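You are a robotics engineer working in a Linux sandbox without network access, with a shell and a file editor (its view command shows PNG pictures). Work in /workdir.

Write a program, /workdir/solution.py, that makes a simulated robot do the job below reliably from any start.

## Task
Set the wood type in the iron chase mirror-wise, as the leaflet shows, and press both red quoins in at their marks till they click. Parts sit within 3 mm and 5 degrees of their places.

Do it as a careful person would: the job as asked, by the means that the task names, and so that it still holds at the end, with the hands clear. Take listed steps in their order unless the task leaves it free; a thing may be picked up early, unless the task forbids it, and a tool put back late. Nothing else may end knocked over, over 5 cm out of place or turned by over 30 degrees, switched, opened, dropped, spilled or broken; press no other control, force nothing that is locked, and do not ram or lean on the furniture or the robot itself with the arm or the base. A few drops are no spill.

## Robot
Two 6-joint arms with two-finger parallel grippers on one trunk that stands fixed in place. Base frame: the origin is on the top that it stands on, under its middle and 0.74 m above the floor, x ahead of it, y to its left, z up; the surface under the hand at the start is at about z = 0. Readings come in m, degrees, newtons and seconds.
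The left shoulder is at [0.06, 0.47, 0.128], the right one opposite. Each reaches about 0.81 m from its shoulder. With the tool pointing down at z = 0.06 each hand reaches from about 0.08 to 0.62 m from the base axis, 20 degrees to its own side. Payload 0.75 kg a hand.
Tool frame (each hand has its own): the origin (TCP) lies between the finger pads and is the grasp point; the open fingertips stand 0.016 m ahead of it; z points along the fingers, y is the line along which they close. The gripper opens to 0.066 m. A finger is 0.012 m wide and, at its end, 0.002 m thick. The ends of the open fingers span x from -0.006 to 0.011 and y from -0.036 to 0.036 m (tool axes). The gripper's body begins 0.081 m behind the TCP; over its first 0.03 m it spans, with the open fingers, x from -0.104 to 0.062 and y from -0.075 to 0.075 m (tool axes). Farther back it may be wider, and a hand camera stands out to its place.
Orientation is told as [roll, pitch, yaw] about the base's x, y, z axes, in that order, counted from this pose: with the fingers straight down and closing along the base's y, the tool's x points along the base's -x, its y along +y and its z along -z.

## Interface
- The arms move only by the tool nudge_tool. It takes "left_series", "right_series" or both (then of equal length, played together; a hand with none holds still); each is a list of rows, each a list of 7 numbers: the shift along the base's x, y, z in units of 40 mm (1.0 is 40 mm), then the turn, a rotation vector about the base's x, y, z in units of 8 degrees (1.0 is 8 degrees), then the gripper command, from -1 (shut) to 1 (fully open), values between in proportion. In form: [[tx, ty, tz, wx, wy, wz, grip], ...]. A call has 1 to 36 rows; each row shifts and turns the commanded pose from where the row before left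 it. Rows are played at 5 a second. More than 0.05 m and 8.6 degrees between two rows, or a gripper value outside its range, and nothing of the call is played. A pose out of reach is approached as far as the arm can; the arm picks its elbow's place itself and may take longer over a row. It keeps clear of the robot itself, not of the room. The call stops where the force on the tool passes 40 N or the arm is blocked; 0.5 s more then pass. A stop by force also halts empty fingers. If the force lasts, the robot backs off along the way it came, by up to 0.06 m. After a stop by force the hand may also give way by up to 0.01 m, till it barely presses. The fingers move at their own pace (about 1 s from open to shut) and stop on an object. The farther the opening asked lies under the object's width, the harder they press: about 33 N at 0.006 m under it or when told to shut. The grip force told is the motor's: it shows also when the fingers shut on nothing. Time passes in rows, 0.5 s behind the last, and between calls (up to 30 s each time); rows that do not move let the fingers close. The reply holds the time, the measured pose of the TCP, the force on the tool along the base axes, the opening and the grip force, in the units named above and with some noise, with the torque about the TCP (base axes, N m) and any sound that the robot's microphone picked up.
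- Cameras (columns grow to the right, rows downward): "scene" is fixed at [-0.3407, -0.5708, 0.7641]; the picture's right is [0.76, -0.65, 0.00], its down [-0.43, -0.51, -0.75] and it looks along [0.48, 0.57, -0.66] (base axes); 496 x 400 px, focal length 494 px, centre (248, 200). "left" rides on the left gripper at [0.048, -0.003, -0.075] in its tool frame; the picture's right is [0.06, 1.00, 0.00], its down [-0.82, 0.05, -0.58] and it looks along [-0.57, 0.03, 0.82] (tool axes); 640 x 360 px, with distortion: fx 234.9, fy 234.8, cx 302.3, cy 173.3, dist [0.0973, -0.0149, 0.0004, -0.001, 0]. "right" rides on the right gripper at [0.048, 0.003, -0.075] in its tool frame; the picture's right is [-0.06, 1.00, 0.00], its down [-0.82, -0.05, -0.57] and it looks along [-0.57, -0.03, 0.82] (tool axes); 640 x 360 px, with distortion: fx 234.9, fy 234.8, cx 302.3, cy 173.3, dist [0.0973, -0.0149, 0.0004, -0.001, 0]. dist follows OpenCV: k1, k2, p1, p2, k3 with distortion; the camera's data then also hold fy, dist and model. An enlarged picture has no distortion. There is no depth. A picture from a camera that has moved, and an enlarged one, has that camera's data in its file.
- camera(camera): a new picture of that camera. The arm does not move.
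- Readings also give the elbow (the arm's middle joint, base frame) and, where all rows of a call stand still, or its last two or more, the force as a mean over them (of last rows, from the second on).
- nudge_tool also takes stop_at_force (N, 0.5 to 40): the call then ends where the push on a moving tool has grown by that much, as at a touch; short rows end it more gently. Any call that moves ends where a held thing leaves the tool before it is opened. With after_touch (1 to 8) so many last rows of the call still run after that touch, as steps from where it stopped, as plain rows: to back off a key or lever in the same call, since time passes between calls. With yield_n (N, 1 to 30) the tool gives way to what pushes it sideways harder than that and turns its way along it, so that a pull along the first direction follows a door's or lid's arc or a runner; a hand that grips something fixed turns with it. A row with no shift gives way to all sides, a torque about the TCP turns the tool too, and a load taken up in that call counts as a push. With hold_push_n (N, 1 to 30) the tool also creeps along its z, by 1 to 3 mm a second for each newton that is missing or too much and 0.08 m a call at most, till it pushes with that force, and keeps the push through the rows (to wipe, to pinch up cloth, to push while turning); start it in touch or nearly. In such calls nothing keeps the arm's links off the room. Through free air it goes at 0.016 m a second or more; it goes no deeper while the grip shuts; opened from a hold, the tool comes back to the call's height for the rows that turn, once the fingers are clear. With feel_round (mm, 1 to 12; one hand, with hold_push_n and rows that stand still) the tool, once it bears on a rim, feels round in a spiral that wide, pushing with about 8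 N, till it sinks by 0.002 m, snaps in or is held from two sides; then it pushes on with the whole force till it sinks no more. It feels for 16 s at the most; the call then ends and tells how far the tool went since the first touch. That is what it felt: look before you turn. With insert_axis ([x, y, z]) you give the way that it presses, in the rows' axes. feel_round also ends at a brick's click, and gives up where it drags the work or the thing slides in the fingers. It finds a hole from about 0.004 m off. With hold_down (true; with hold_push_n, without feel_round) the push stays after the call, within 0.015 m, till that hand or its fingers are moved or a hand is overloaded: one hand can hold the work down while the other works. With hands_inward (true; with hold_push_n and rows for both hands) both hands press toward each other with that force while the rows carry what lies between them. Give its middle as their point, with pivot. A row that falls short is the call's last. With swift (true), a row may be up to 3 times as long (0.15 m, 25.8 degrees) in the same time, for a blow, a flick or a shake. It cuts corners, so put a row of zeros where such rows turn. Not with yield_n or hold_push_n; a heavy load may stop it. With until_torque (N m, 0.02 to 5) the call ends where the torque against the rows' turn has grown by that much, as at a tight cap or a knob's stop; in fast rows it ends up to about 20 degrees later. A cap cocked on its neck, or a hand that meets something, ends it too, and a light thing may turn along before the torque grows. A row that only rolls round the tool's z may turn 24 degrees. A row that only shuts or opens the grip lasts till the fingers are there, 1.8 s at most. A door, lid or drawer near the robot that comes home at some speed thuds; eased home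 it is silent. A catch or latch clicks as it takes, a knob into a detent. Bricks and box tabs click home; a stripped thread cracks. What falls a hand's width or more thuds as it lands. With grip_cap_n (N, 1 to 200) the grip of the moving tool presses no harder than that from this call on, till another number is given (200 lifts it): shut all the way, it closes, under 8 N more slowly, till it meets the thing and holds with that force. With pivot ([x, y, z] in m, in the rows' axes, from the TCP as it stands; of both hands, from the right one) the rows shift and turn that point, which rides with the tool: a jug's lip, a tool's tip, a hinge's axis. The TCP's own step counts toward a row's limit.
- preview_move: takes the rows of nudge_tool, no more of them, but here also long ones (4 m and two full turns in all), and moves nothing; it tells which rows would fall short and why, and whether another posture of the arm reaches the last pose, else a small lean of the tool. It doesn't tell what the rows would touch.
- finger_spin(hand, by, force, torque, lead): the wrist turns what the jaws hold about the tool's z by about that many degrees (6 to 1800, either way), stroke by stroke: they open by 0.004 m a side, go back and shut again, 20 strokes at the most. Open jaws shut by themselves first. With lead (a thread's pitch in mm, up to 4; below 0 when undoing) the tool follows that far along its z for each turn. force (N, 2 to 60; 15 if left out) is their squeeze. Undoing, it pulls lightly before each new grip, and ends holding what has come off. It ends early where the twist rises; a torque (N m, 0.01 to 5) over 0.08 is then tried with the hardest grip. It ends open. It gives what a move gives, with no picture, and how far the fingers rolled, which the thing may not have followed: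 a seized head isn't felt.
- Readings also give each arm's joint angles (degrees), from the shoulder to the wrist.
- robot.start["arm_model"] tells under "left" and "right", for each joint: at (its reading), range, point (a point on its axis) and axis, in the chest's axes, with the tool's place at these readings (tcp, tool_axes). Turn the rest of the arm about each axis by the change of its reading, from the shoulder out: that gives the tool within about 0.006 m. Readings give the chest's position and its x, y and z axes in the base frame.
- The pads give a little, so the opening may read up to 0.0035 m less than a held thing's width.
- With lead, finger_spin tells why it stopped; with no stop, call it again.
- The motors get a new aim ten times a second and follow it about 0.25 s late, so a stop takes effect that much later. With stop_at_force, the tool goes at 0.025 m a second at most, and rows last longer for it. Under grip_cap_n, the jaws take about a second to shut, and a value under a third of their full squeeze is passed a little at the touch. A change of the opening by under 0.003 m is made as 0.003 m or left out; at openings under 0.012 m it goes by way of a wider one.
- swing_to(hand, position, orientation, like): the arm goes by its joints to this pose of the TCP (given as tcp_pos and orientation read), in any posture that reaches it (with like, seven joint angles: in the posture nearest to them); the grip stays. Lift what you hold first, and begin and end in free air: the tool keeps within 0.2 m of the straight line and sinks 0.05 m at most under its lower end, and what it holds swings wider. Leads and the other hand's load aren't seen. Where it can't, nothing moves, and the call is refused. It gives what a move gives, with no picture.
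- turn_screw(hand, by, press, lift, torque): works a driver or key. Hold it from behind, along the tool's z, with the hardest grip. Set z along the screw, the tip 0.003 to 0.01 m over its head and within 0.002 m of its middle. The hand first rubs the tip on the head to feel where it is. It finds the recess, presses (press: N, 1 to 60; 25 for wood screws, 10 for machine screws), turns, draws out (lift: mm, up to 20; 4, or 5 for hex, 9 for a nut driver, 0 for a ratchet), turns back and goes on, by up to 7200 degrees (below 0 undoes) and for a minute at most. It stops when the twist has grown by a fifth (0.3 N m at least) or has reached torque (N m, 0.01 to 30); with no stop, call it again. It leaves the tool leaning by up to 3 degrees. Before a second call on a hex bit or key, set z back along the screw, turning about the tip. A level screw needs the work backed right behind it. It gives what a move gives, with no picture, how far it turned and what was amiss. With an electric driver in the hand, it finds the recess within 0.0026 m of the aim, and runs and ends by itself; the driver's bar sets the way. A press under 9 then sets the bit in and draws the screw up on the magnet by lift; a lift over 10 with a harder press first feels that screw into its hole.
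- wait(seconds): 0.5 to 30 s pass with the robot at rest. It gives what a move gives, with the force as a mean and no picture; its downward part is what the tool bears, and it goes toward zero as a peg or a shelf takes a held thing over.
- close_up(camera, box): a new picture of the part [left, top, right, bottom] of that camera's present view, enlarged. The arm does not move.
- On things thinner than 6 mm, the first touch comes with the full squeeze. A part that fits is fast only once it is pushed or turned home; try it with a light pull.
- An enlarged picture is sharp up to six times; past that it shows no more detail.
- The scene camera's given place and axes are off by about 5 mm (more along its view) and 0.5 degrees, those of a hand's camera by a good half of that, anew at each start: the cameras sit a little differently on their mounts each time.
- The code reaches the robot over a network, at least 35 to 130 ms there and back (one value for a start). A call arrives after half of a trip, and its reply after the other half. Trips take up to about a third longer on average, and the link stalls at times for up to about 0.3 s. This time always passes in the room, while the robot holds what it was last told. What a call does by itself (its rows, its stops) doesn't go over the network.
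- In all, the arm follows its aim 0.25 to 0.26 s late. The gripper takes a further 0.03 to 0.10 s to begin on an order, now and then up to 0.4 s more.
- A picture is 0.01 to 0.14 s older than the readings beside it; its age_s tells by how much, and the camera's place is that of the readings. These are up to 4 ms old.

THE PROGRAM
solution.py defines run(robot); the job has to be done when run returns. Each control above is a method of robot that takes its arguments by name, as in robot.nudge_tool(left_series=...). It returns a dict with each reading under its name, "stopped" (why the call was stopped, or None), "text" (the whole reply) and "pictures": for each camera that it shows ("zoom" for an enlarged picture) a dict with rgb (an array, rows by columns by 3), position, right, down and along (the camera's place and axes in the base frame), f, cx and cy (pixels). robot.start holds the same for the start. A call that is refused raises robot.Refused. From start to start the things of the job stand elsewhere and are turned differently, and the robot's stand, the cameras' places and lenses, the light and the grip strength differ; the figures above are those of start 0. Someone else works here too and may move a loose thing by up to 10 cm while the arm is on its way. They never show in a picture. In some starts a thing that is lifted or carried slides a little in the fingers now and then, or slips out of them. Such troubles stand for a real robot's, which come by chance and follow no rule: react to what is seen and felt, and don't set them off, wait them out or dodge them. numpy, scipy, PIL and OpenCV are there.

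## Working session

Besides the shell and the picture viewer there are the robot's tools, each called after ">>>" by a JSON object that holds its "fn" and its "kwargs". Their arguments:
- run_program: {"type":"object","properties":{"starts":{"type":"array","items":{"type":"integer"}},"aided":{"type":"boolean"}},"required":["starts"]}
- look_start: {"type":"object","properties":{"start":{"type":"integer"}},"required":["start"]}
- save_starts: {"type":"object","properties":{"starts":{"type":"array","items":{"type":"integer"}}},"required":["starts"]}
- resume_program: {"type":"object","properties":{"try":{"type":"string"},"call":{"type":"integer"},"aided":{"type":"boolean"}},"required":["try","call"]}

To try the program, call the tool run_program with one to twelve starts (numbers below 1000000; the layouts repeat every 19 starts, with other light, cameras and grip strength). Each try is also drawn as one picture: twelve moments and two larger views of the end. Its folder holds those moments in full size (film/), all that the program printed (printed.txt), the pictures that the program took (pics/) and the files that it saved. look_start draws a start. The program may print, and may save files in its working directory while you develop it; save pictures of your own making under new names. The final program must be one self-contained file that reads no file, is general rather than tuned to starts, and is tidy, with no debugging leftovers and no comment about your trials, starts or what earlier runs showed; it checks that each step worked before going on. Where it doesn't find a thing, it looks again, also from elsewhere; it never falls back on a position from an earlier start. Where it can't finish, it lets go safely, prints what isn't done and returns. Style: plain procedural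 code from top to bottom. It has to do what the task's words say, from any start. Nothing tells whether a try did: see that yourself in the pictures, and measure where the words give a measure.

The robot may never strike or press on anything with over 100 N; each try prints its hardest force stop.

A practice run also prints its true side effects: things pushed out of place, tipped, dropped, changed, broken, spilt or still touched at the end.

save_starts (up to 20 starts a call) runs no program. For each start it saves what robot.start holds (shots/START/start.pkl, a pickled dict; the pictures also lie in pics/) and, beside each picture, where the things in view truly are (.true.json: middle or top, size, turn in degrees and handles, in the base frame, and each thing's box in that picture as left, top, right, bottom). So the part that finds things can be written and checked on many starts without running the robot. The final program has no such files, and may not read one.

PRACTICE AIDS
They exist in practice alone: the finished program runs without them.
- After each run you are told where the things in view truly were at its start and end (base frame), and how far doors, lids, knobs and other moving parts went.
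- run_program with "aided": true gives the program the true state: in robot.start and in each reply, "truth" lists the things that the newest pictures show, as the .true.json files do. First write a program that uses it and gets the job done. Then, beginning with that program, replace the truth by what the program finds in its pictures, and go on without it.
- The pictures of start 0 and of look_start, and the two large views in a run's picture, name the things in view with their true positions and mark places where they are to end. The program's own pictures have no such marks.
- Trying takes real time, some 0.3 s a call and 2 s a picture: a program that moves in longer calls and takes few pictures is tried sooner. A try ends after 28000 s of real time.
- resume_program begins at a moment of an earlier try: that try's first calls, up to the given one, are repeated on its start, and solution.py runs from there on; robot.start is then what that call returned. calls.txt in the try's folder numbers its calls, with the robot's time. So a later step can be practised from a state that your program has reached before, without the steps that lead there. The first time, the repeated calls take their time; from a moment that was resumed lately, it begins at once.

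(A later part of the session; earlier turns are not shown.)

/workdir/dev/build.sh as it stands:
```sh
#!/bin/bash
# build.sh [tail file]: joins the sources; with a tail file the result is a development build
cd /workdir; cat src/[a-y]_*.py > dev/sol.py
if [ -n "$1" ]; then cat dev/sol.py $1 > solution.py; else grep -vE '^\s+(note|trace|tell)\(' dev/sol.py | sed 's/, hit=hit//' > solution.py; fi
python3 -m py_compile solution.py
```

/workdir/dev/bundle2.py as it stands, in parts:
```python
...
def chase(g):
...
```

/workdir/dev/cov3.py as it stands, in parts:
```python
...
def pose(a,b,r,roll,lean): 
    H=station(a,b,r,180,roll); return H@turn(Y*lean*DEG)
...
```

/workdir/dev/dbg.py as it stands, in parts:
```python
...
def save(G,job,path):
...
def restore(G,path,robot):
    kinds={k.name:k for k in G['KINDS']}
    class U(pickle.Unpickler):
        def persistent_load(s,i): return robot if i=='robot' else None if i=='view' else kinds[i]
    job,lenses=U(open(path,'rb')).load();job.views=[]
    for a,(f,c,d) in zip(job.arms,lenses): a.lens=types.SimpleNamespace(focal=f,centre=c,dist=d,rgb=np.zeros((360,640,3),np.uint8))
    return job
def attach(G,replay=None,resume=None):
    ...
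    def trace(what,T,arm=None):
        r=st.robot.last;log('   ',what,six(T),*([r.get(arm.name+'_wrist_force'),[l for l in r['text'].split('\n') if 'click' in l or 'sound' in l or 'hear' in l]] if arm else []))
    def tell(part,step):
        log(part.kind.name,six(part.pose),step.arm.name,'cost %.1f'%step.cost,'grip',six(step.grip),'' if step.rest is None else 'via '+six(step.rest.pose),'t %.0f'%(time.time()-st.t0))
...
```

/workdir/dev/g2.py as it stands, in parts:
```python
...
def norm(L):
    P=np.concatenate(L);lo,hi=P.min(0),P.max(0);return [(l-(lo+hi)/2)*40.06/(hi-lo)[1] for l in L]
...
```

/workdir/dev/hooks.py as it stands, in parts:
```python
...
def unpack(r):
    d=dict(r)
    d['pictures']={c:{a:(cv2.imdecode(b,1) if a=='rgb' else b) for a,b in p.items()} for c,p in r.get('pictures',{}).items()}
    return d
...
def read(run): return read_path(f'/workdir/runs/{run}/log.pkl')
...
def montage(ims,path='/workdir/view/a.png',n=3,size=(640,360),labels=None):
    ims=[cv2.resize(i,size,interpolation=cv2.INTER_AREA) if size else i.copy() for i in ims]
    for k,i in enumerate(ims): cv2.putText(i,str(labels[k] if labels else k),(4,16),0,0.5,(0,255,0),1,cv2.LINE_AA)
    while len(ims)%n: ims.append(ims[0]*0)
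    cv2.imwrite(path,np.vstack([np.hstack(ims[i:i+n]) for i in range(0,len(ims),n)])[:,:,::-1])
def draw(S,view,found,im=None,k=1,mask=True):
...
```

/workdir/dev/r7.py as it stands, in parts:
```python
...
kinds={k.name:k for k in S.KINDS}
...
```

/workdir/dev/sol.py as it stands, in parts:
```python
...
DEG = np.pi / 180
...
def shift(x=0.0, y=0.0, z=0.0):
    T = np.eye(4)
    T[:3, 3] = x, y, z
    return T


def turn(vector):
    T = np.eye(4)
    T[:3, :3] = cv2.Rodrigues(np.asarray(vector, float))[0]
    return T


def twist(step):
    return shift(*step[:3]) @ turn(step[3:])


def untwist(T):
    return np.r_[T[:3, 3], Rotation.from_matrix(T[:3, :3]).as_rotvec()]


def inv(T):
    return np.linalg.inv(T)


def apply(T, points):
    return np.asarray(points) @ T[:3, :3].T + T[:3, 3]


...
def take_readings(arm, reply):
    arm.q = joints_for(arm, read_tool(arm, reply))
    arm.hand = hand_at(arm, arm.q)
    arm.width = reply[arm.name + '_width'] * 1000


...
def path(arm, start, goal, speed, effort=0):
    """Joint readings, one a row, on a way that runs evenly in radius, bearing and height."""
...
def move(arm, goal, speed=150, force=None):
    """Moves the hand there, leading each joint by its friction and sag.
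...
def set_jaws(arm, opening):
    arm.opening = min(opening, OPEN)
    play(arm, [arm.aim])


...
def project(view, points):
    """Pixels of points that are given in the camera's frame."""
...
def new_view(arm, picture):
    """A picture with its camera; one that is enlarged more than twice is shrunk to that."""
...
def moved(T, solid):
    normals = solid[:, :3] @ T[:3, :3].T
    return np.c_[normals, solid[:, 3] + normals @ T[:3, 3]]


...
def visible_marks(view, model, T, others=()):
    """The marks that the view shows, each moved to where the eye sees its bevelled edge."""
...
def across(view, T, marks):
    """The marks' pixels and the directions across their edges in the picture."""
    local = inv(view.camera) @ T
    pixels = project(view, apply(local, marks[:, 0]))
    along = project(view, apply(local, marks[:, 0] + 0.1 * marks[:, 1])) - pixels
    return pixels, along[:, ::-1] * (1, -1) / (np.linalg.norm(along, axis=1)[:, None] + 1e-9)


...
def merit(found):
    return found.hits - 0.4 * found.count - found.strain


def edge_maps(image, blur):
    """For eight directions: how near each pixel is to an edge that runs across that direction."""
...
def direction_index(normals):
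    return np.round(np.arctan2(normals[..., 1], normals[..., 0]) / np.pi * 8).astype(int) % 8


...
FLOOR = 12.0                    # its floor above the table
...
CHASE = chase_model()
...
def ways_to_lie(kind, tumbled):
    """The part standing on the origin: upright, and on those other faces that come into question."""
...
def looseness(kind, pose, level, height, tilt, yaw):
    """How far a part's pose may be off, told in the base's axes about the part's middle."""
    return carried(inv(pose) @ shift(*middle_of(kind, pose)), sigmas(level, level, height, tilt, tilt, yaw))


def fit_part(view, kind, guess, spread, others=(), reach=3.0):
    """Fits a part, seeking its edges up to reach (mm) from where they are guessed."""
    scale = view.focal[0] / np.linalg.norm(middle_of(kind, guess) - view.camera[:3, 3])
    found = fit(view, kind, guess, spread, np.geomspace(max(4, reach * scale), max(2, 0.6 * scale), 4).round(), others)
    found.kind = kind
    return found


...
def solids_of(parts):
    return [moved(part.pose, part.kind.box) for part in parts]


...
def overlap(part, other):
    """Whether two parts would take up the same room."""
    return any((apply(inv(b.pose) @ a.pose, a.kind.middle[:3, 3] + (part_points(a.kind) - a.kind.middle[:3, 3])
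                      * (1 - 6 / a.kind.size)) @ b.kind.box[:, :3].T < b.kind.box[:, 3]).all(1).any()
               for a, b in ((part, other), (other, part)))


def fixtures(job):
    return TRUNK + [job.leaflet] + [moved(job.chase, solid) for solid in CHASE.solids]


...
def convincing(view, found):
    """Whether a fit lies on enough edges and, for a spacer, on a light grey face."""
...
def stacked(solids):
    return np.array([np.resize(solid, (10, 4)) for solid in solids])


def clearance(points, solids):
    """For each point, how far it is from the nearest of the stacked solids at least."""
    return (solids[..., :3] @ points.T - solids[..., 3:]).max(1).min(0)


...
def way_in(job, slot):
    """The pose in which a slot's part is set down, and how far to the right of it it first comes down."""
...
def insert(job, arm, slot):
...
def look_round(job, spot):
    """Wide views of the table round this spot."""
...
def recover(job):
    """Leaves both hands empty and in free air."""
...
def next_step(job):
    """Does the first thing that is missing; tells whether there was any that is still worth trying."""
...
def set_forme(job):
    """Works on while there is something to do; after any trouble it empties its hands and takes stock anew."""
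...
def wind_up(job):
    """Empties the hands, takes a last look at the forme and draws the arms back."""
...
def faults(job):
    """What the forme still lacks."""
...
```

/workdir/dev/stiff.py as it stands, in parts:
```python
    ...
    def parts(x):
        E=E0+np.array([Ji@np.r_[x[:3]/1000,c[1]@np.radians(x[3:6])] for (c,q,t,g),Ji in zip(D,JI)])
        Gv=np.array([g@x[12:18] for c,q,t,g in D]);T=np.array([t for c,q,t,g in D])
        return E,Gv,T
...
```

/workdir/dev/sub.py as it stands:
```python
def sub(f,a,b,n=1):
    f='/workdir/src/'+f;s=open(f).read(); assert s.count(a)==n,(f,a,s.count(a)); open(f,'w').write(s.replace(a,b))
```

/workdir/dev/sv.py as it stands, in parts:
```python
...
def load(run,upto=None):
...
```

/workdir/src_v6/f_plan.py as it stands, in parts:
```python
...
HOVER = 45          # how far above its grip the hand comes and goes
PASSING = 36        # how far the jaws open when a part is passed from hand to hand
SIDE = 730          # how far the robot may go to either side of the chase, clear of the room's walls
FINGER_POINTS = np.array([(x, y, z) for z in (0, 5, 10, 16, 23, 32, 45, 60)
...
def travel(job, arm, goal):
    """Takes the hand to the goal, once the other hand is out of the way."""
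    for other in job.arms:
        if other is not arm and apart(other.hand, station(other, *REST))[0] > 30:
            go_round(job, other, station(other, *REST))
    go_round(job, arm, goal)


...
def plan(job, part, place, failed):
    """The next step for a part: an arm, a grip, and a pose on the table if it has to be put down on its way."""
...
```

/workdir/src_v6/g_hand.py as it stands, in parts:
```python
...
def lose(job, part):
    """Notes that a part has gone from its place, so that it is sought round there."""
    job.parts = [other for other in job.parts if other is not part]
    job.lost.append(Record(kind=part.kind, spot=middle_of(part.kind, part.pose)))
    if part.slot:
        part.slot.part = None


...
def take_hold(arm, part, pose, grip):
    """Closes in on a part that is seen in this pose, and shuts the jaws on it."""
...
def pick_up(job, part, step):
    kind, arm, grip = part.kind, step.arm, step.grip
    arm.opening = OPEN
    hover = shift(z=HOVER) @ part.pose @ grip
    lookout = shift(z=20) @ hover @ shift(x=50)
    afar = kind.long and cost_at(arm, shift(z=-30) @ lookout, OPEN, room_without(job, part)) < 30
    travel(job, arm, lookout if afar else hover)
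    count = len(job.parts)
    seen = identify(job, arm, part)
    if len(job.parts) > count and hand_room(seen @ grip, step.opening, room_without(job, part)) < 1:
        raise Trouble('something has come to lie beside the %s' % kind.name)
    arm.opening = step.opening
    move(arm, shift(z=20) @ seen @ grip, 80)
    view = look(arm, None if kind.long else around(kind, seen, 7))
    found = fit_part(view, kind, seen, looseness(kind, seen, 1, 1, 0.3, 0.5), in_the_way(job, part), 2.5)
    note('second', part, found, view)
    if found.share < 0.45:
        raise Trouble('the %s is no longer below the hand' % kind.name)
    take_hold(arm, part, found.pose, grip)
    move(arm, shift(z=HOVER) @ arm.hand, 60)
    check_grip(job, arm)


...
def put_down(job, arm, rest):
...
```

>>> {"fn": "resume_program", "kwargs": {"try": "037_start4054", "call": 492}}

```text
start 4054: the program ran to its end; ended at 903 s after 25 calls; force stops 0; side effects: type is still touched; picture: runs/038_start4054/film.png
truly, at the start (base frame, m): letter p block middle [0.06, -0.328, 0.012], turned -147.0 degrees; letter o block middle [0.331, 0.422, 0.012], turned 82.0 degrees; letter t block middle [0.085, -0.223, 0.012], turned 150.0 degrees; letter s block middle [0.336, 0.201, 0.012], turned -8.0 degrees; wide spacer middle [0.464, -0.028, 0.008], turned -72.0 degrees; ampersand block middle [0.122, -0.143, 0.012], turned 111.0 degrees; thin reglet middle [0.396, 0.339, 0.008], turned -92.0 degrees; letter p block middle [0.148, 0.372, 0.012], turned 16.0 degrees; letter r block middle [0.48, -0.2, 0.012], turned 143.0 degrees; letter i block middle [0.158, 0.014, 0.012], turned 3.0 degrees; letter n block middle [0.362, -0.237, 0.012], turned -4.0 degrees; letter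 t block middle [0.445, 0.236, 0.012], turned 148.0 degrees; letter s block middle [0.258, -0.256, 0.012], turned 171.0 degrees; narrow spacer middle [0.241, 0.247, 0.008], turned -70.0 degrees; thick reglet middle [0.36, -0.318, 0.008], turned -3.0 degrees; wedge quoin middle [0.494, 0.096, 0.008], turned 75.0 degrees
truly, at the end (base frame, m): letter p block middle [0.325, -0.072, 0.024], turned -90.0 degrees; letter o block middle [0.325, -0.042, 0.024], turned -90.0 degrees; letter t block middle [0.267, 0.031, 0.024], turned -90.0 degrees; letter s block middle [0.325, 0.012, 0.024], turned -90.0 degrees; wide spacer middle [0.325, 0.038, 0.02], turned -90.0 degrees; ampersand block middle [0.325, 0.068, 0.024], turned -90.0 degrees; thin reglet middle [0.3, 0.0, 0.02], turned -90.0 degrees; letter p block middle [0.149, 0.366, 0.053], turned 17.0 degrees; letter r block middle [0.268, -0.043, 0.024], turned -90.0 degrees; letter i block middle [0.265, -0.021, 0.024], turned 90.0 degrees; letter n block middle [0.268, 0.002, 0.024], turned -90.0 degrees; letter t block middle [0.325, -0.014, 0.024], turned -90.0 degrees; letter s block middle [0.267, 0.057, 0.024], turned -90.0 degrees; narrow spacer middle [0.266, 0.078, 0.02], turned -90.0 degrees; thick reglet middle [0.36, -0.318, 0.008], turned -3.0 degrees; wedge quoin middle [0.494, 0.096, 0.008], turned 75.0 degrees
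[517] cut off ok
```

```bash
cd /workdir; cut -c1-170 runs/038_start4054/dbg.txt; python3 - <<'E'
import sys,glob,cv2;sys.path.insert(0,'dev')
import hooks,numpy as np
L=hooks.read('038_start4054');ims=[];lab=[]
for n,(name,k,r) in enumerate(L):
    if n>7 and r.get('pictures') and name in('close_up','camera'):
        for c,p in hooks.unpack(r)['pictures'].items(): ims.append(p['rgb']);lab.append(n+492)
hooks.montage(ims[:5]+ims[-1:],n=3,size=(480,270),labels=lab[:5]+lab[-1:])
E
```

```text
[494] letter P 145.9 373.1 0.2 -0.4 -0.0 16.4 left cost 8.1 grip 0.0 0.0 11.5 21.5 -21.5 88.1 via 138.3 21.1 0.0 0.0 0.0 38.3 t 693
[498]     identify letter P share 0.89 n 289 strain 0.3 | 145.0 373.6 0.3 0.0 0.0 16.2
[500]     second letter P share 0.91 n 289 strain 0.1 | 144.7 373.6 0.2 0.0 0.0 16.2
[503]     grip letter P share 0.91 n 214 strain 0.1 | moved -0.5 -0.0 -0.0 -0.0 -0.1 -0.0 | grip -0.0 -0.1 11.0 21.6 -21.5 88.1 w 27.0
[505]     grip letter P share 0.91 n 215 strain 0.0 | moved 0.0 -0.0 0.1 -0.0 -0.0 0.0 | grip -0.0 -0.0 10.9 21.6 -21.4 88.1 w 27.0
[505]     hand 144.1 372.3 13.3 25.3 -18.9 104.0 None []
[507]     grip letter P share 0.92 n 213 strain 0.1 | moved 0.0 -0.0 -0.1 -0.2 0.0 0.0 | grip -0.1 -0.1 10.9 21.7 -21.3 88.2 w 27.0
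[507]     hand 143.6 371.7 16.6 25.5 -18.7 104.1 None []
[509]     grip letter P share 0.92 n 214 strain 0.0 | moved -0.0 0.0 -0.1 0.0 -0.1 0.0 | grip -0.1 -0.1 11.0 21.7 -21.3 88.1 w 27.0
[509]     hand 143.8 370.2 23.4 25.3 -18.5 104.1 None []
[511]     grip letter P share 0.79 n 214 strain 7.1 | moved -0.6 0.1 -0.9 0.2 3.4 0.6 | grip 0.0 -0.0 12.1 24.2 -24.0 87.0 w 27.0
[511]     hand 145.0 369.0 30.1 25.1 -18.4 104.2 None []
[513]     grip letter P share 0.80 n 198 strain 5.4 | moved -0.8 -0.0 -0.9 0.1 3.2 0.2 | grip 0.0 0.1 13.3 26.7 -26.5 86.2 w 27.0
[513]     hand 145.1 368.9 40.3 25.0 -18.1 104.1 None []
[515]     grip letter P share 0.81 n 198 strain 2.8 | moved 0.0 0.0 0.5 -0.0 2.5 0.0 | grip 0.0 0.4 12.9 28.6 -28.5 85.7 w 27.0
[515]     hand 145.1 368.3 53.7 24.9 -18.0 104.2 None []
[517] !! cut off ok
```

View /workdir/view/a.png

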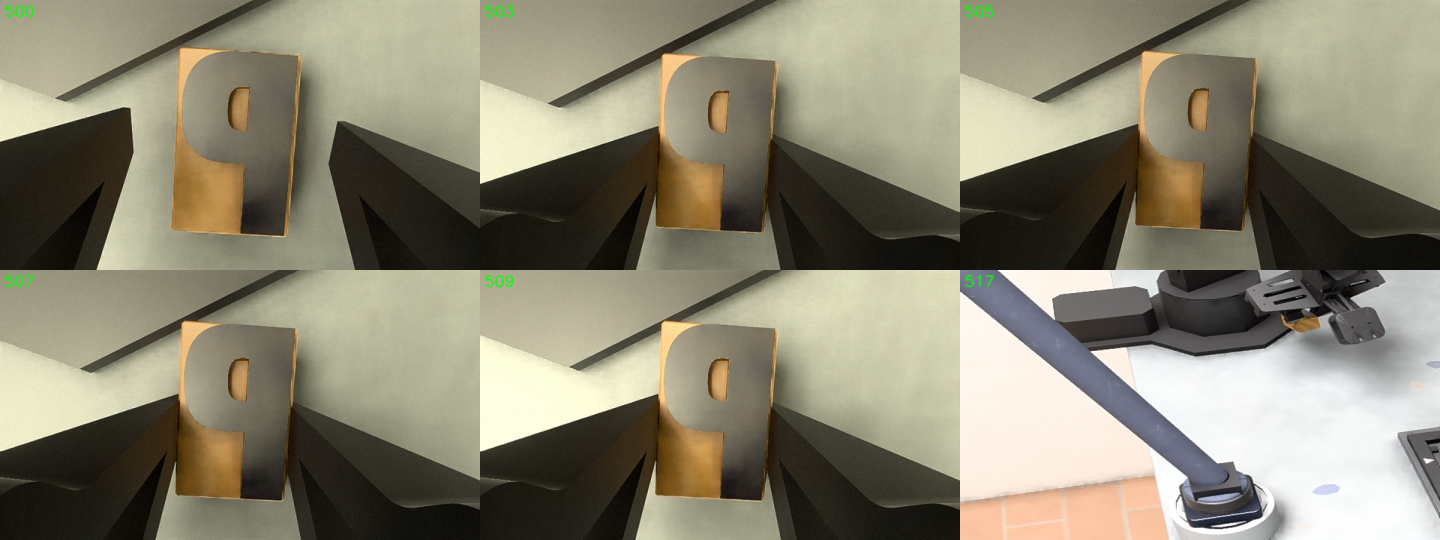

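```bash
cd /workdir; python3 - <<'E'
import sys;sys.path.insert(0,'dev')
from sub import sub
sub('g_hand.py','''    take_hold(arm, part, found.pose, grip)
    move(arm, shift(z=HOVER) @ arm.hand, 60)
''','''    take_hold(arm, part, found.pose, grip)
    line = (arm.hand[:3, 3] - arm.shoulder) * (1, 1, 0)
    move(arm, shift(*line * max(0, OWN_ROOM / np.linalg.norm(line) - 1) + Z * HOVER) @ arm.hand, 60)
''')
sub('f_plan.py','''SIDE = 730 ''','''OWN_ROOM = 150      # how far from the axis of its own base an arm holds a lifted part at least
SIDE = 730 ''')
E
cat > dev/t11.py <<'E'


import sys; sys.path.insert(0,'/workdir/dev')
import hooks, dbg, json, pickle
CFG=json.load(open('/workdir/dev/drop.json'))
def drop(job,kind,x,y,yaw,h=36):
    part=min((p for p in job.parts if p.kind.name==kind and not p.slot),key=lambda p:-p.pose[2,2])
    slot=next(s for st in job.stages for s in st.slots if s.kind.name==kind and s.part is None)
    for k in range(4):
        step=plan(job,part,way_in(job,slot)[0],[]);tell(part,step)
        part.pose=part.pose@step.half;pick_up(job,part,step);arm=step.arm
        if not step.rest: break
        put_down(job,arm,step.rest)
    travel(job,arm,job.chase@shift(x,y,h)@turn(Z*yaw*DEG)@shift(*-slot.home[:3,3])@slot.home@arm.load.grip)
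    set_jaws(arm,66);part.pose,arm.load=arm.hand@inv(arm.load.grip),None
    move(arm,shift(z=40)@arm.hand,60);lose(job,part)
def after_resume(job):
    R=job.arms[0].robot
    for d in CFG['drops']:
        drop(job,*d)
        if CFG['solve']:
            slot=next(s for st in job.stages for s in st.slots if s.kind.name==d[0] and s.part is None)
            while slot.part is None and slot.tries<12:
                try:
                    recover(job)
                    if not next_step(job): break
                except Trouble: pass
            print(d,'->',slot.part is not None)
        else:
            dbg.save(globals(),job,'drop_%04d.pkl'%R.n)
            look_round(job,job.lost.pop().spot)
    if CFG['solve']: set_forme(job);wind_up(job);print(faults(job))
dbg.attach(globals(), resume=lambda robot: CFG['job'])
E
echo '{"job":"/workdir/runs/037_start4054/jobs/0492.pkl","solve":false,"drops":[["letter P",25,-40,20],["quoin",-10,84,10],["thick reglet",-25,30,-25,40]]}' > dev/drop.json; dev/build.sh dev/t11.py
```

```text
(no output)
```

>>> {"fn": "resume_program", "kwargs": {"try": "037_start4054", "call": 492}}

```text
start 4054: the program ran to its end; ended at 1061 s after 96 calls; force stops 0; side effects: type quoin1 is still touched; picture: runs/039_start4054/film.png
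truly, at the start (base frame, m): letter p block middle [0.06, -0.328, 0.012], turned -147.0 degrees; letter o block middle [0.331, 0.422, 0.012], turned 82.0 degrees; letter t block middle [0.085, -0.223, 0.012], turned 150.0 degrees; letter s block middle [0.336, 0.201, 0.012], turned -8.0 degrees; wide spacer middle [0.464, -0.028, 0.008], turned -72.0 degrees; ampersand block middle [0.122, -0.143, 0.012], turned 111.0 degrees; thin reglet middle [0.396, 0.339, 0.008], turned -92.0 degrees; letter p block middle [0.148, 0.372, 0.012], turned 16.0 degrees; letter r block middle [0.48, -0.2, 0.012], turned 143.0 degrees; letter i block middle [0.158, 0.014, 0.012], turned 3.0 degrees; letter n block middle [0.362, -0.237, 0.012], turned -4.0 degrees; letter t block middle [0.445, 0.236, 0.012], turned 148.0 degrees; letter s block middle [0.258, -0.256, 0.012], turned 171.0 degrees; narrow spacer middle [0.241, 0.247, 0.008], turned -70.0 degrees; thick reglet middle [0.36, -0.318, 0.008], turned -3.0 degrees; wedge quoin middle [0.494, 0.096, 0.008], turned 75.0 degrees
truly, at the end (base frame, m): letter p block middle [0.325, -0.072, 0.024], turned -90.0 degrees; letter o block middle [0.325, -0.042, 0.024], turned -90.0 degrees; letter t block middle [0.267, 0.031, 0.024], turned -90.0 degrees; letter s block middle [0.325, 0.012, 0.024], turned -90.0 degrees; wide spacer middle [0.325, 0.038, 0.02], turned -90.0 degrees; ampersand block middle [0.325, 0.068, 0.024], turned -90.0 degrees; thin reglet middle [0.3, 0.0, 0.02], turned -90.0 degrees; letter p block middle [0.316, -0.165, 0.014], turned 121.0 degrees; letter r block middle [0.262, -0.058, 0.024], turned -121.0 degrees; letter i block middle [0.265, -0.021, 0.024], turned 90.0 degrees; letter n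 block middle [0.268, 0.002, 0.024], turned -90.0 degrees; letter t block middle [0.325, -0.014, 0.024], turned -90.0 degrees; letter s block middle [0.267, 0.057, 0.024], turned -90.0 degrees; narrow spacer middle [0.266, 0.078, 0.02], turned -90.0 degrees; thick reglet middle [0.36, -0.318, 0.008], turned -3.0 degrees; wedge quoin middle [0.494, 0.096, 0.008], turned 75.0 degrees
[588] Trouble: a place is out of the reach of the right arm
Traceback (most recent call last):
  File "/workdir/dev/dbg.py", line 71, in run
    (G.get('after_resume') or G['set_forme'])(job)
    ~~~~~~~~~~~~~~~~~~~~~~~~~~~~~~~~~~~~~~~~~^^^^^
  File "solution.py", line 1917, in after_resume
    drop(job,*d)
    ~~~~^^^^^^^^
  File "solution.py", line 1911, in drop
    travel(job,arm,job.chase@shift(x,y,h)@turn(Z*yaw*DEG)@shift(*-slot.home[:3,3])@slot.home@arm.load.grip)
    ~~~~~~^^^^^^^^^^^^^^^^^^^^^^^^^^^^^^^^^^^^^^^^^^^^^^^^^^^^^^^^^^^^^^^^^^^^^^^^^^^^^^^^^^^^^^^^^^^^^^^^^
  File "solution.py", line 1147, in travel
    go_round(job, arm, goal)
    ~~~~~~~~^^^^^^^^^^^^^^^^
  File "solution.py", line 1139, in go_round
    move(arm, stop, 120 if arm.load else 200)
    ~~~~^^^^^^^^^^^^^^^^^^^^^^^^^^^^^^^^^^^^^
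  File "solution.py", line 258, in move
    raise Trouble('a place is out of the reach of the %s arm' % arm.name)
<run_path>.Trouble: a place is out of the reach of the right arm
```

```bash
cd /workdir; cut -c1-170 runs/039_start4054/dbg.txt | head -30; python3 - <<'E'
import sys,glob,cv2;sys.path.insert(0,'dev')
import hooks,numpy as np
L=hooks.read('039_start4054');ims=[];lab=[]
for n,(name,k,r) in enumerate(L):
    if 30<n<50 and name=='nudge_tool':
        a=list(k)[0].split('_')[0];print(n+492,a,len(k[a+'_series']),r[a+'_tcp_pos'],r[a+'_orientation'],r[a+'_width'],r.get('heard'))
    if 34<n<56 and r.get('pictures') and name in('close_up','camera'):
        for c,p in hooks.unpack(r)['pictures'].items(): ims.append(p['rgb']);lab.append(n+492)
hooks.montage(ims[:6],n=3,size=(480,270),labels=lab)
E
```

```text
[494] letter P 145.9 373.1 0.2 -0.4 -0.0 16.4 left cost 8.1 grip 0.0 0.0 11.5 21.5 -21.5 88.1 via 138.3 21.1 0.0 0.0 0.0 38.3 t 1
[498]     identify letter P share 0.90 n 289 strain 0.2 | 144.6 373.6 0.4 -0.0 0.0 16.1
[500]     second letter P share 0.92 n 289 strain 0.0 | 144.6 373.5 0.4 -0.0 -0.0 16.2
[504]     grip letter P share 0.92 n 214 strain 0.3 | moved -0.6 -0.0 -0.1 -0.1 -0.1 -0.2 | grip -0.0 -0.2 11.0 21.5 -21.4 88.4 w 27.0
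[507]     grip letter P share 0.93 n 215 strain 0.1 | moved 0.1 0.0 0.1 -0.1 -0.1 -0.1 | grip -0.0 -0.3 10.9 21.5 -21.3 88.5 w 27.0
[512] letter P 139.7 20.8 0.0 0.0 0.0 38.3 right cost 0.0 grip 0.0 0.0 11.0 0.0 0.0 0.0  t 34
[516]     identify letter P share 0.85 n 371 strain 0.8 | 139.6 22.4 0.8 0.4 -0.1 38.7
[518]     second letter P share 0.88 n 365 strain 0.2 | 139.5 22.3 0.6 0.5 -0.2 38.7
[522]     grip letter P share 0.90 n 276 strain 2.5 | moved -2.2 0.0 -0.6 0.3 0.1 -0.1 | grip 1.4 -0.0 11.4 -0.3 0.0 0.1 w 41.1
[538] quoin 401.7 -35.4 8.0 -69.6 68.1 70.4 right cost 38.8 grip 0.0 0.0 11.0 69.3 -69.2 -69.2 via 100.6 -127.1 8.0 100.3 42.4 -100.3 t 87
[541]     identify quoin share 0.93 n 269 strain 1.8 | 399.7 -36.0 6.3 -70.2 68.6 70.5
[543]     second quoin share 0.95 n 269 strain 0.1 | 399.8 -35.8 6.2 -70.2 68.6 70.6
[547]     grip quoin share 0.92 n 198 strain 1.2 | moved -1.6 0.1 -0.2 0.1 -0.0 -0.1 | grip 0.2 -1.9 10.9 69.2 -69.1 -69.1 w 21.0
[551]     grip quoin share 0.26 n 182 strain 12.4 | moved 5.8 -0.3 -1.2 0.3 -30.8 -0.8 | grip -3.9 2.4 11.2 80.3 -46.0 -45.6 w 21.0
[559] quoin 95.0 -122.5 8.0 100.3 42.4 -100.3 right cost 12.7 grip 0.0 0.0 11.0 81.7 -0.0 -160.4 via 162.2 -196.6 0.0 0.0 0.0 -24.4 t 126
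[563]     identify quoin share 0.76 n 220 strain 4.3 | 92.9 -118.2 10.9 100.7 41.7 -101.0
[565]     second quoin share 0.96 n 220 strain 1.9 | 91.8 -117.3 10.7 100.7 41.7 -101.0
[569]     grip quoin share 0.97 n 168 strain 1.7 | moved -1.8 0.1 0.4 0.0 0.4 -0.1 | grip -0.4 0.1 9.0 81.1 -0.0 -160.6 w 42.9
[573]     grip quoin share 0.95 n 167 strain 0.1 | moved -0.0 0.0 -0.0 0.0 0.4 -0.0 | grip -0.4 0.1 9.0 80.6 0.0 -160.8 w 42.9
[578] quoin 161.9 -196.0 0.0 0.0 0.0 -24.4 right cost 0.0 grip 0.0 0.0 14.0 0.0 0.0 0.0  t 164
[582]     identify quoin share 0.95 n 282 strain 1.2 | 164.8 -195.7 0.6 0.2 0.2 -25.0
[584]     second quoin share 0.89 n 338 strain 0.6 | 164.4 -195.5 0.4 0.2 0.4 -25.0
[588]     grip quoin share 0.85 n 269 strain 0.8 | moved -1.1 0.0 0.7 -0.0 0.3 -0.1 | grip 0.6 -0.0 13.1 0.0 -0.3 0.1 w 42.9
[588] !! Trouble: a place is out of the reach of the right arm
[588] Traceback (most recent call last):
  File "/workdir/dev/dbg.py", line 71, in run
    (G.get('after_resume') or G['set_forme'])(job)
    ~~~~~~~~~~~~~~~~~~~~~~~~~~~~~~~~~~~~~~~~~^^^^^
  File "solution.py", line 1917, in after_resume
    drop(job,*d)
523 right 22 [0.309, -0.0375, 0.0803] [2.6, -3.2, 108.7] 0.0411 None
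524 right 1 [0.3095, -0.0371, 0.0801] [2.4, -3.3, 108.7] 0.066 None
525 right 8 [0.3092, -0.0361, 0.12] [2.1, -3.5, 109.0] 0.066 None
526 right 14 [0.2992, -0.0536, 0.1904] [4.0, -0.4, 59.2] 0.066 None
528 right 22 [0.302, -0.0583, 0.189] [0.4, 4.1, -30.2] 0.066 None
530 right 36 [0.2969, -0.0548, 0.1894] [0.1, -4.3, 144.1] 0.066 None
531 right 4 [0.2968, -0.0549, 0.1894] [-0.4, -4.1, 149.7] 0.066 None
533 right 22 [0.2644, -0.1126, 0.1878] [4.1, -0.2, 58.8] 0.066 None
535 right 16 [0.3601, -0.0953, 0.1894] [3.2, 2.6, 6.3] 0.066 None
537 right 26 [0.2345, -0.0222, 0.1889] [2.7, -3.3, 112.7] 0.066 None
539 right 13 [0.3998, -0.0267, 0.0771] [-3.7, -3.0, -179.7] 0.066 None
```

View /workdir/view/a.png

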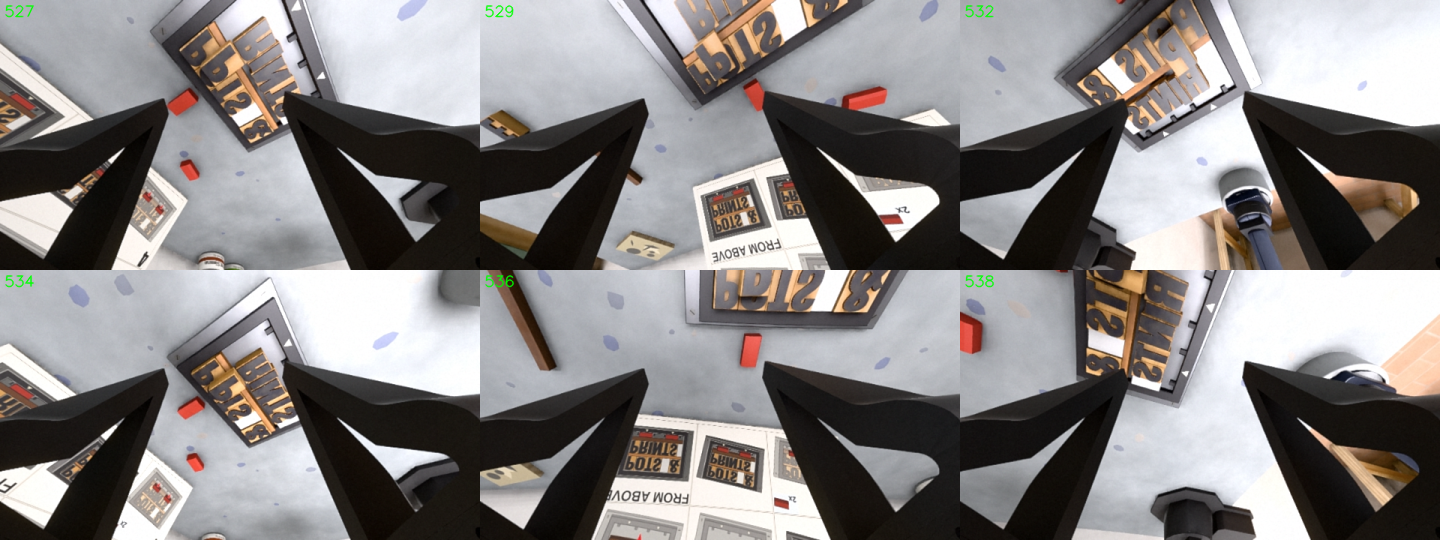

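```bash
cd /workdir; cat >> src/e_parts.py <<'E'

def relief(job, middle, size):
    """How high the chase and the known parts stand, on a grid of 2 mm that reaches this far round the middle."""
    solids = stacked(solids_of(job.parts) + [moved(job.chase, solid) for solid in CHASE.solids])
    grid = np.stack(np.meshgrid(*[np.arange(-size, size + 1, 2)] * 2, 0, indexing='ij'), -1) + middle
    heights = [(z + 1) * (clearance(grid.reshape(-1, 3) + (z + 0.5) * Z, solids) < 0) for z in range(40)]
    return np.max(heights, axis=0).reshape(grid.shape[:2])


def perches(kind, rest, yaw, spots, heights):
    """For each spot of a relief, the move that takes a part from lying on its middle to resting, maybe aslant, there."""
    half = np.ptp(apply(rest, kind.corners), axis=0)[:2] / 2
    feet = np.stack(np.meshgrid(*[np.linspace(-h, h, int(h / 3) + 2) for h in half], 0), -1).reshape(-1, 3)
    cells = np.round((spots[:, None] + apply(turn(Z * yaw), feet))[..., :2] / 2).astype(int) + len(heights) // 2
    below, slants = heights[cells[..., 0], cells[..., 1]].astype(np.float32), np.zeros((len(spots), 3))
    for k in np.argsort(-half):
        slopes = np.linspace(-1, 1, 15) * min(0.7, 21 / half[k])
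        slope = slopes[(below[:, None] - np.float32(slopes[:, None] * feet[:, k])).max(2).argmin(1)]
        below -= slope[:, None] * feet[:, k]
        slants += np.arcsin(slope)[:, None] * np.cross(turn(Z * yaw)[:3, k], Z)
    moves = np.tile(np.eye(4), (len(spots), 1, 1))
    moves[:, :3, :3], moves[:, :3, 3] = Rotation.from_rotvec(slants).as_matrix(), spots + below.max(1)[:, None] * Z
    return moves


def find_perched(job, views, kind, spot):
    """Adds a part that has fallen near this spot, if the views agree on it; it may lean or lie on other things."""
    middle, reach = spot * (1, 1, 0), 48
    heights = relief(job, middle, 2 * int((reach + np.linalg.norm(kind.size) / 2) / 2 + 2))
    spots = np.stack(np.meshgrid(*[np.arange(-reach, reach + 1, 3)] * 2, 0), -1).reshape(-1, 3)
    maps = [np.pad(np.where(view.covered, 0, edge_maps(view.rgb, 2.5) - 0.4), ((0, 0), (1, 1), (1, 1))) for view in views]
    sparse = Record(**{**vars(kind), 'marks': kind.marks[::len(kind.marks) // 130]})
    guesses = []
    for rest in ways_to_lie(kind, True):
        for yaw in np.arange(0, np.pi if kind.long else 2 * np.pi, 6 / kind.size.max()):
            poses = shift(*middle) @ perches(kind, rest, yaw, spots, heights) @ turn(Z * yaw) @ rest
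            scores, usual = np.zeros(len(spots)), shift(*middle + FLOOR * Z) @ turn(Z * yaw) @ rest
            for view, edges in zip(views, maps):
                marks = visible_marks(view, sparse, usual)
                local = inv(view.camera) @ poses
                pixels = project(view, marks[:, 0] @ local[:, :3, :3].transpose(0, 2, 1) + local[:, None, :3, 3]) + 1.5
                u, v = pixels.clip(0, np.array(edges.shape[:0:-1]) - 1).astype(int).transpose(2, 0, 1)
                scores += edges[direction_index(across(view, usual, marks)[1]), v, u].sum(1)
            guesses.append((scores.max(), poses[scores.argmax()]))
    others, best = solids_of(job.parts) + fixtures(job), Record(merit=0)
    for _, pose in sorted(guesses, key=lambda guess: -guess[0])[:15]:
        for loose in (2.5, 1.5, 0.7):
            fits = [fit_part(view, kind, pose, looseness(kind, pose, 1, 1, 1.5, 1.5) * loose, others) for view in views]
            pose = pose @ twist(np.average([untwist(inv(pose) @ found.pose) for found in fits], axis=0,
                                           weights=[max(merit(found), 1) for found in fits]))
        part = Record(kind=kind, pose=pose, sure=True, barred=False, slot=None, merit=sum(map(merit, fits)))
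        share = sum(found.hits for found in fits) / (sum(found.count for found in fits) + 1)
        trace('perch %.0f %.2f %d' % (part.merit, share, sum(convincing(*one) for one in zip(views, fits))), pose)
        if (part.merit > best.merit and share > 0.62 and sum(convincing(*one) for one in zip(views, fits)) > 1
                and not any(overlap(part, other) for other in job.parts)):
            best = part
    if best.merit:
        job.parts.append(best)

E
cat > dev/r16.py <<'E'
import sys;sys.path.insert(0,'/workdir/dev')
import hooks,dbg,numpy as np,types,cv2,pickle,glob,time
import sol as S
def load(run,f):
    job=dbg.restore(vars(S),f,None);L=hooks.read(run);base=int(open(f'/workdir/runs/{run}/dbg.txt').read().split('\n')[0].split(']')[0][1:])
    first=[n for n in range(1,len(L)) if L[n][0]!='preview_move'][0]-1
    n0=job.n-(base-first);views=[];arms={a.name:a for a in job.arms}
    for name,k,r in L[n0+1:n0+40]:
        if name=='close_up' or len(views)==6: break
        if name=='nudge_tool':
            for a in job.arms: S.take_readings(a,r)
        if name=='camera':
            a=arms[k['camera']]
            if a.hand[2,3]<150: break
            views.append(S.new_view(a,hooks.unpack(r)['pictures'][k['camera']]))
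    return job,views
if __name__=='__main__':
    run=sys.argv[1];kinds={k.name:k for k in S.KINDS};ims=[]
    for f in sorted(glob.glob(f'/workdir/runs/{run}/drop_*.pkl')):
      for name in sys.argv[2:] or [None]:
        job,views=load(run,f);lost=job.lost[-1];kind=kinds[name] if name else lost.kind;n=len(job.parts);t=time.time();T=[]
        S.trace=lambda w,P: T.append((w,np.round(S.untwist(P)/(1,1,1,S.DEG,S.DEG,S.DEG)).astype(int).tolist()))
        S.find_perched(job,views,kind,lost.spot)
        T.sort(key=lambda t:-float(t[0].split()[1]))
        print(f[-8:],kind.name,len(views),lost.spot.round(),'%.0fs'%(time.time()-t),'FOUND' if len(job.parts)>n else 'none',T[:1],[t[0][6:] for t in T[1:9]])
        for v in views[::2]:
            p=job.parts[-1] if len(job.parts)>n else None
            fd=p and S.fit_part(v,kind,p.pose,S.looseness(kind,p.pose,.1,.1,.1,.1),S.solids_of(job.parts[:-1])+S.fixtures(job))
            uv=S.project(v,S.apply(S.inv(v.camera),(lost.spot*(1,1,0.5))[None]))[0].astype(int).clip(0,(639,359))
            im=cv2.copyMakeBorder(hooks.draw(S,v,fd,k=2),160,160,160,160,0);ims.append(im[uv[1]*2:uv[1]*2+320,uv[0]*2:uv[0]*2+320])
    hooks.montage(ims,n=min(6,len(ims)),size=(260,260))
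E
dev/build.sh dev/t11.py; python3 dev/r16.py 039_start4054 "letter P" "thick reglet" "quoin" "narrow spacer" 2>&1 | cut -c1-330
```

```text
0525.pkl letter P 6 [310. -37.  60.] 15s FOUND [('perch 623 0.75 6', [309, -47, 36, 1, 0, -88])] ['620 0.75 6', '618 0.75 6', '611 0.75 6', '362 0.74 5', '362 0.74 6', '359 0.74 6', '326 0.73 6', '319 0.59 4']
0525.pkl thick reglet 6 [310. -37.  60.] 18s FOUND [('perch 476 0.67 4', [350, 1, 26, -3, -3, 90])] ['340 0.59 3', '276 0.55 3', '268 0.52 3', '264 0.52 3', '227 0.52 3', '69 0.45 1', '47 0.44 0', '28 0.42 0']
0525.pkl quoin 6 [310. -37.  60.] 12s none [('perch 167 0.60 3', [268, -24, 56, -125, -125, -13])] ['162 0.59 3', '146 0.52 3', '145 0.52 3', '137 0.53 2', '136 0.51 3', '136 0.51 2', '133 0.52 2', '124 0.50 3']
0525.pkl narrow spacer 6 [310. -37.  60.] 9s none [('perch 159 0.67 1', [309, -44, 45, 68, 73, -64])] ['156 0.67 1', '155 0.66 1', '152 0.66 1', '151 0.66 1', '151 0.78 0', '151 0.77 0', '151 0.78 0', '149 0.66 1']
```

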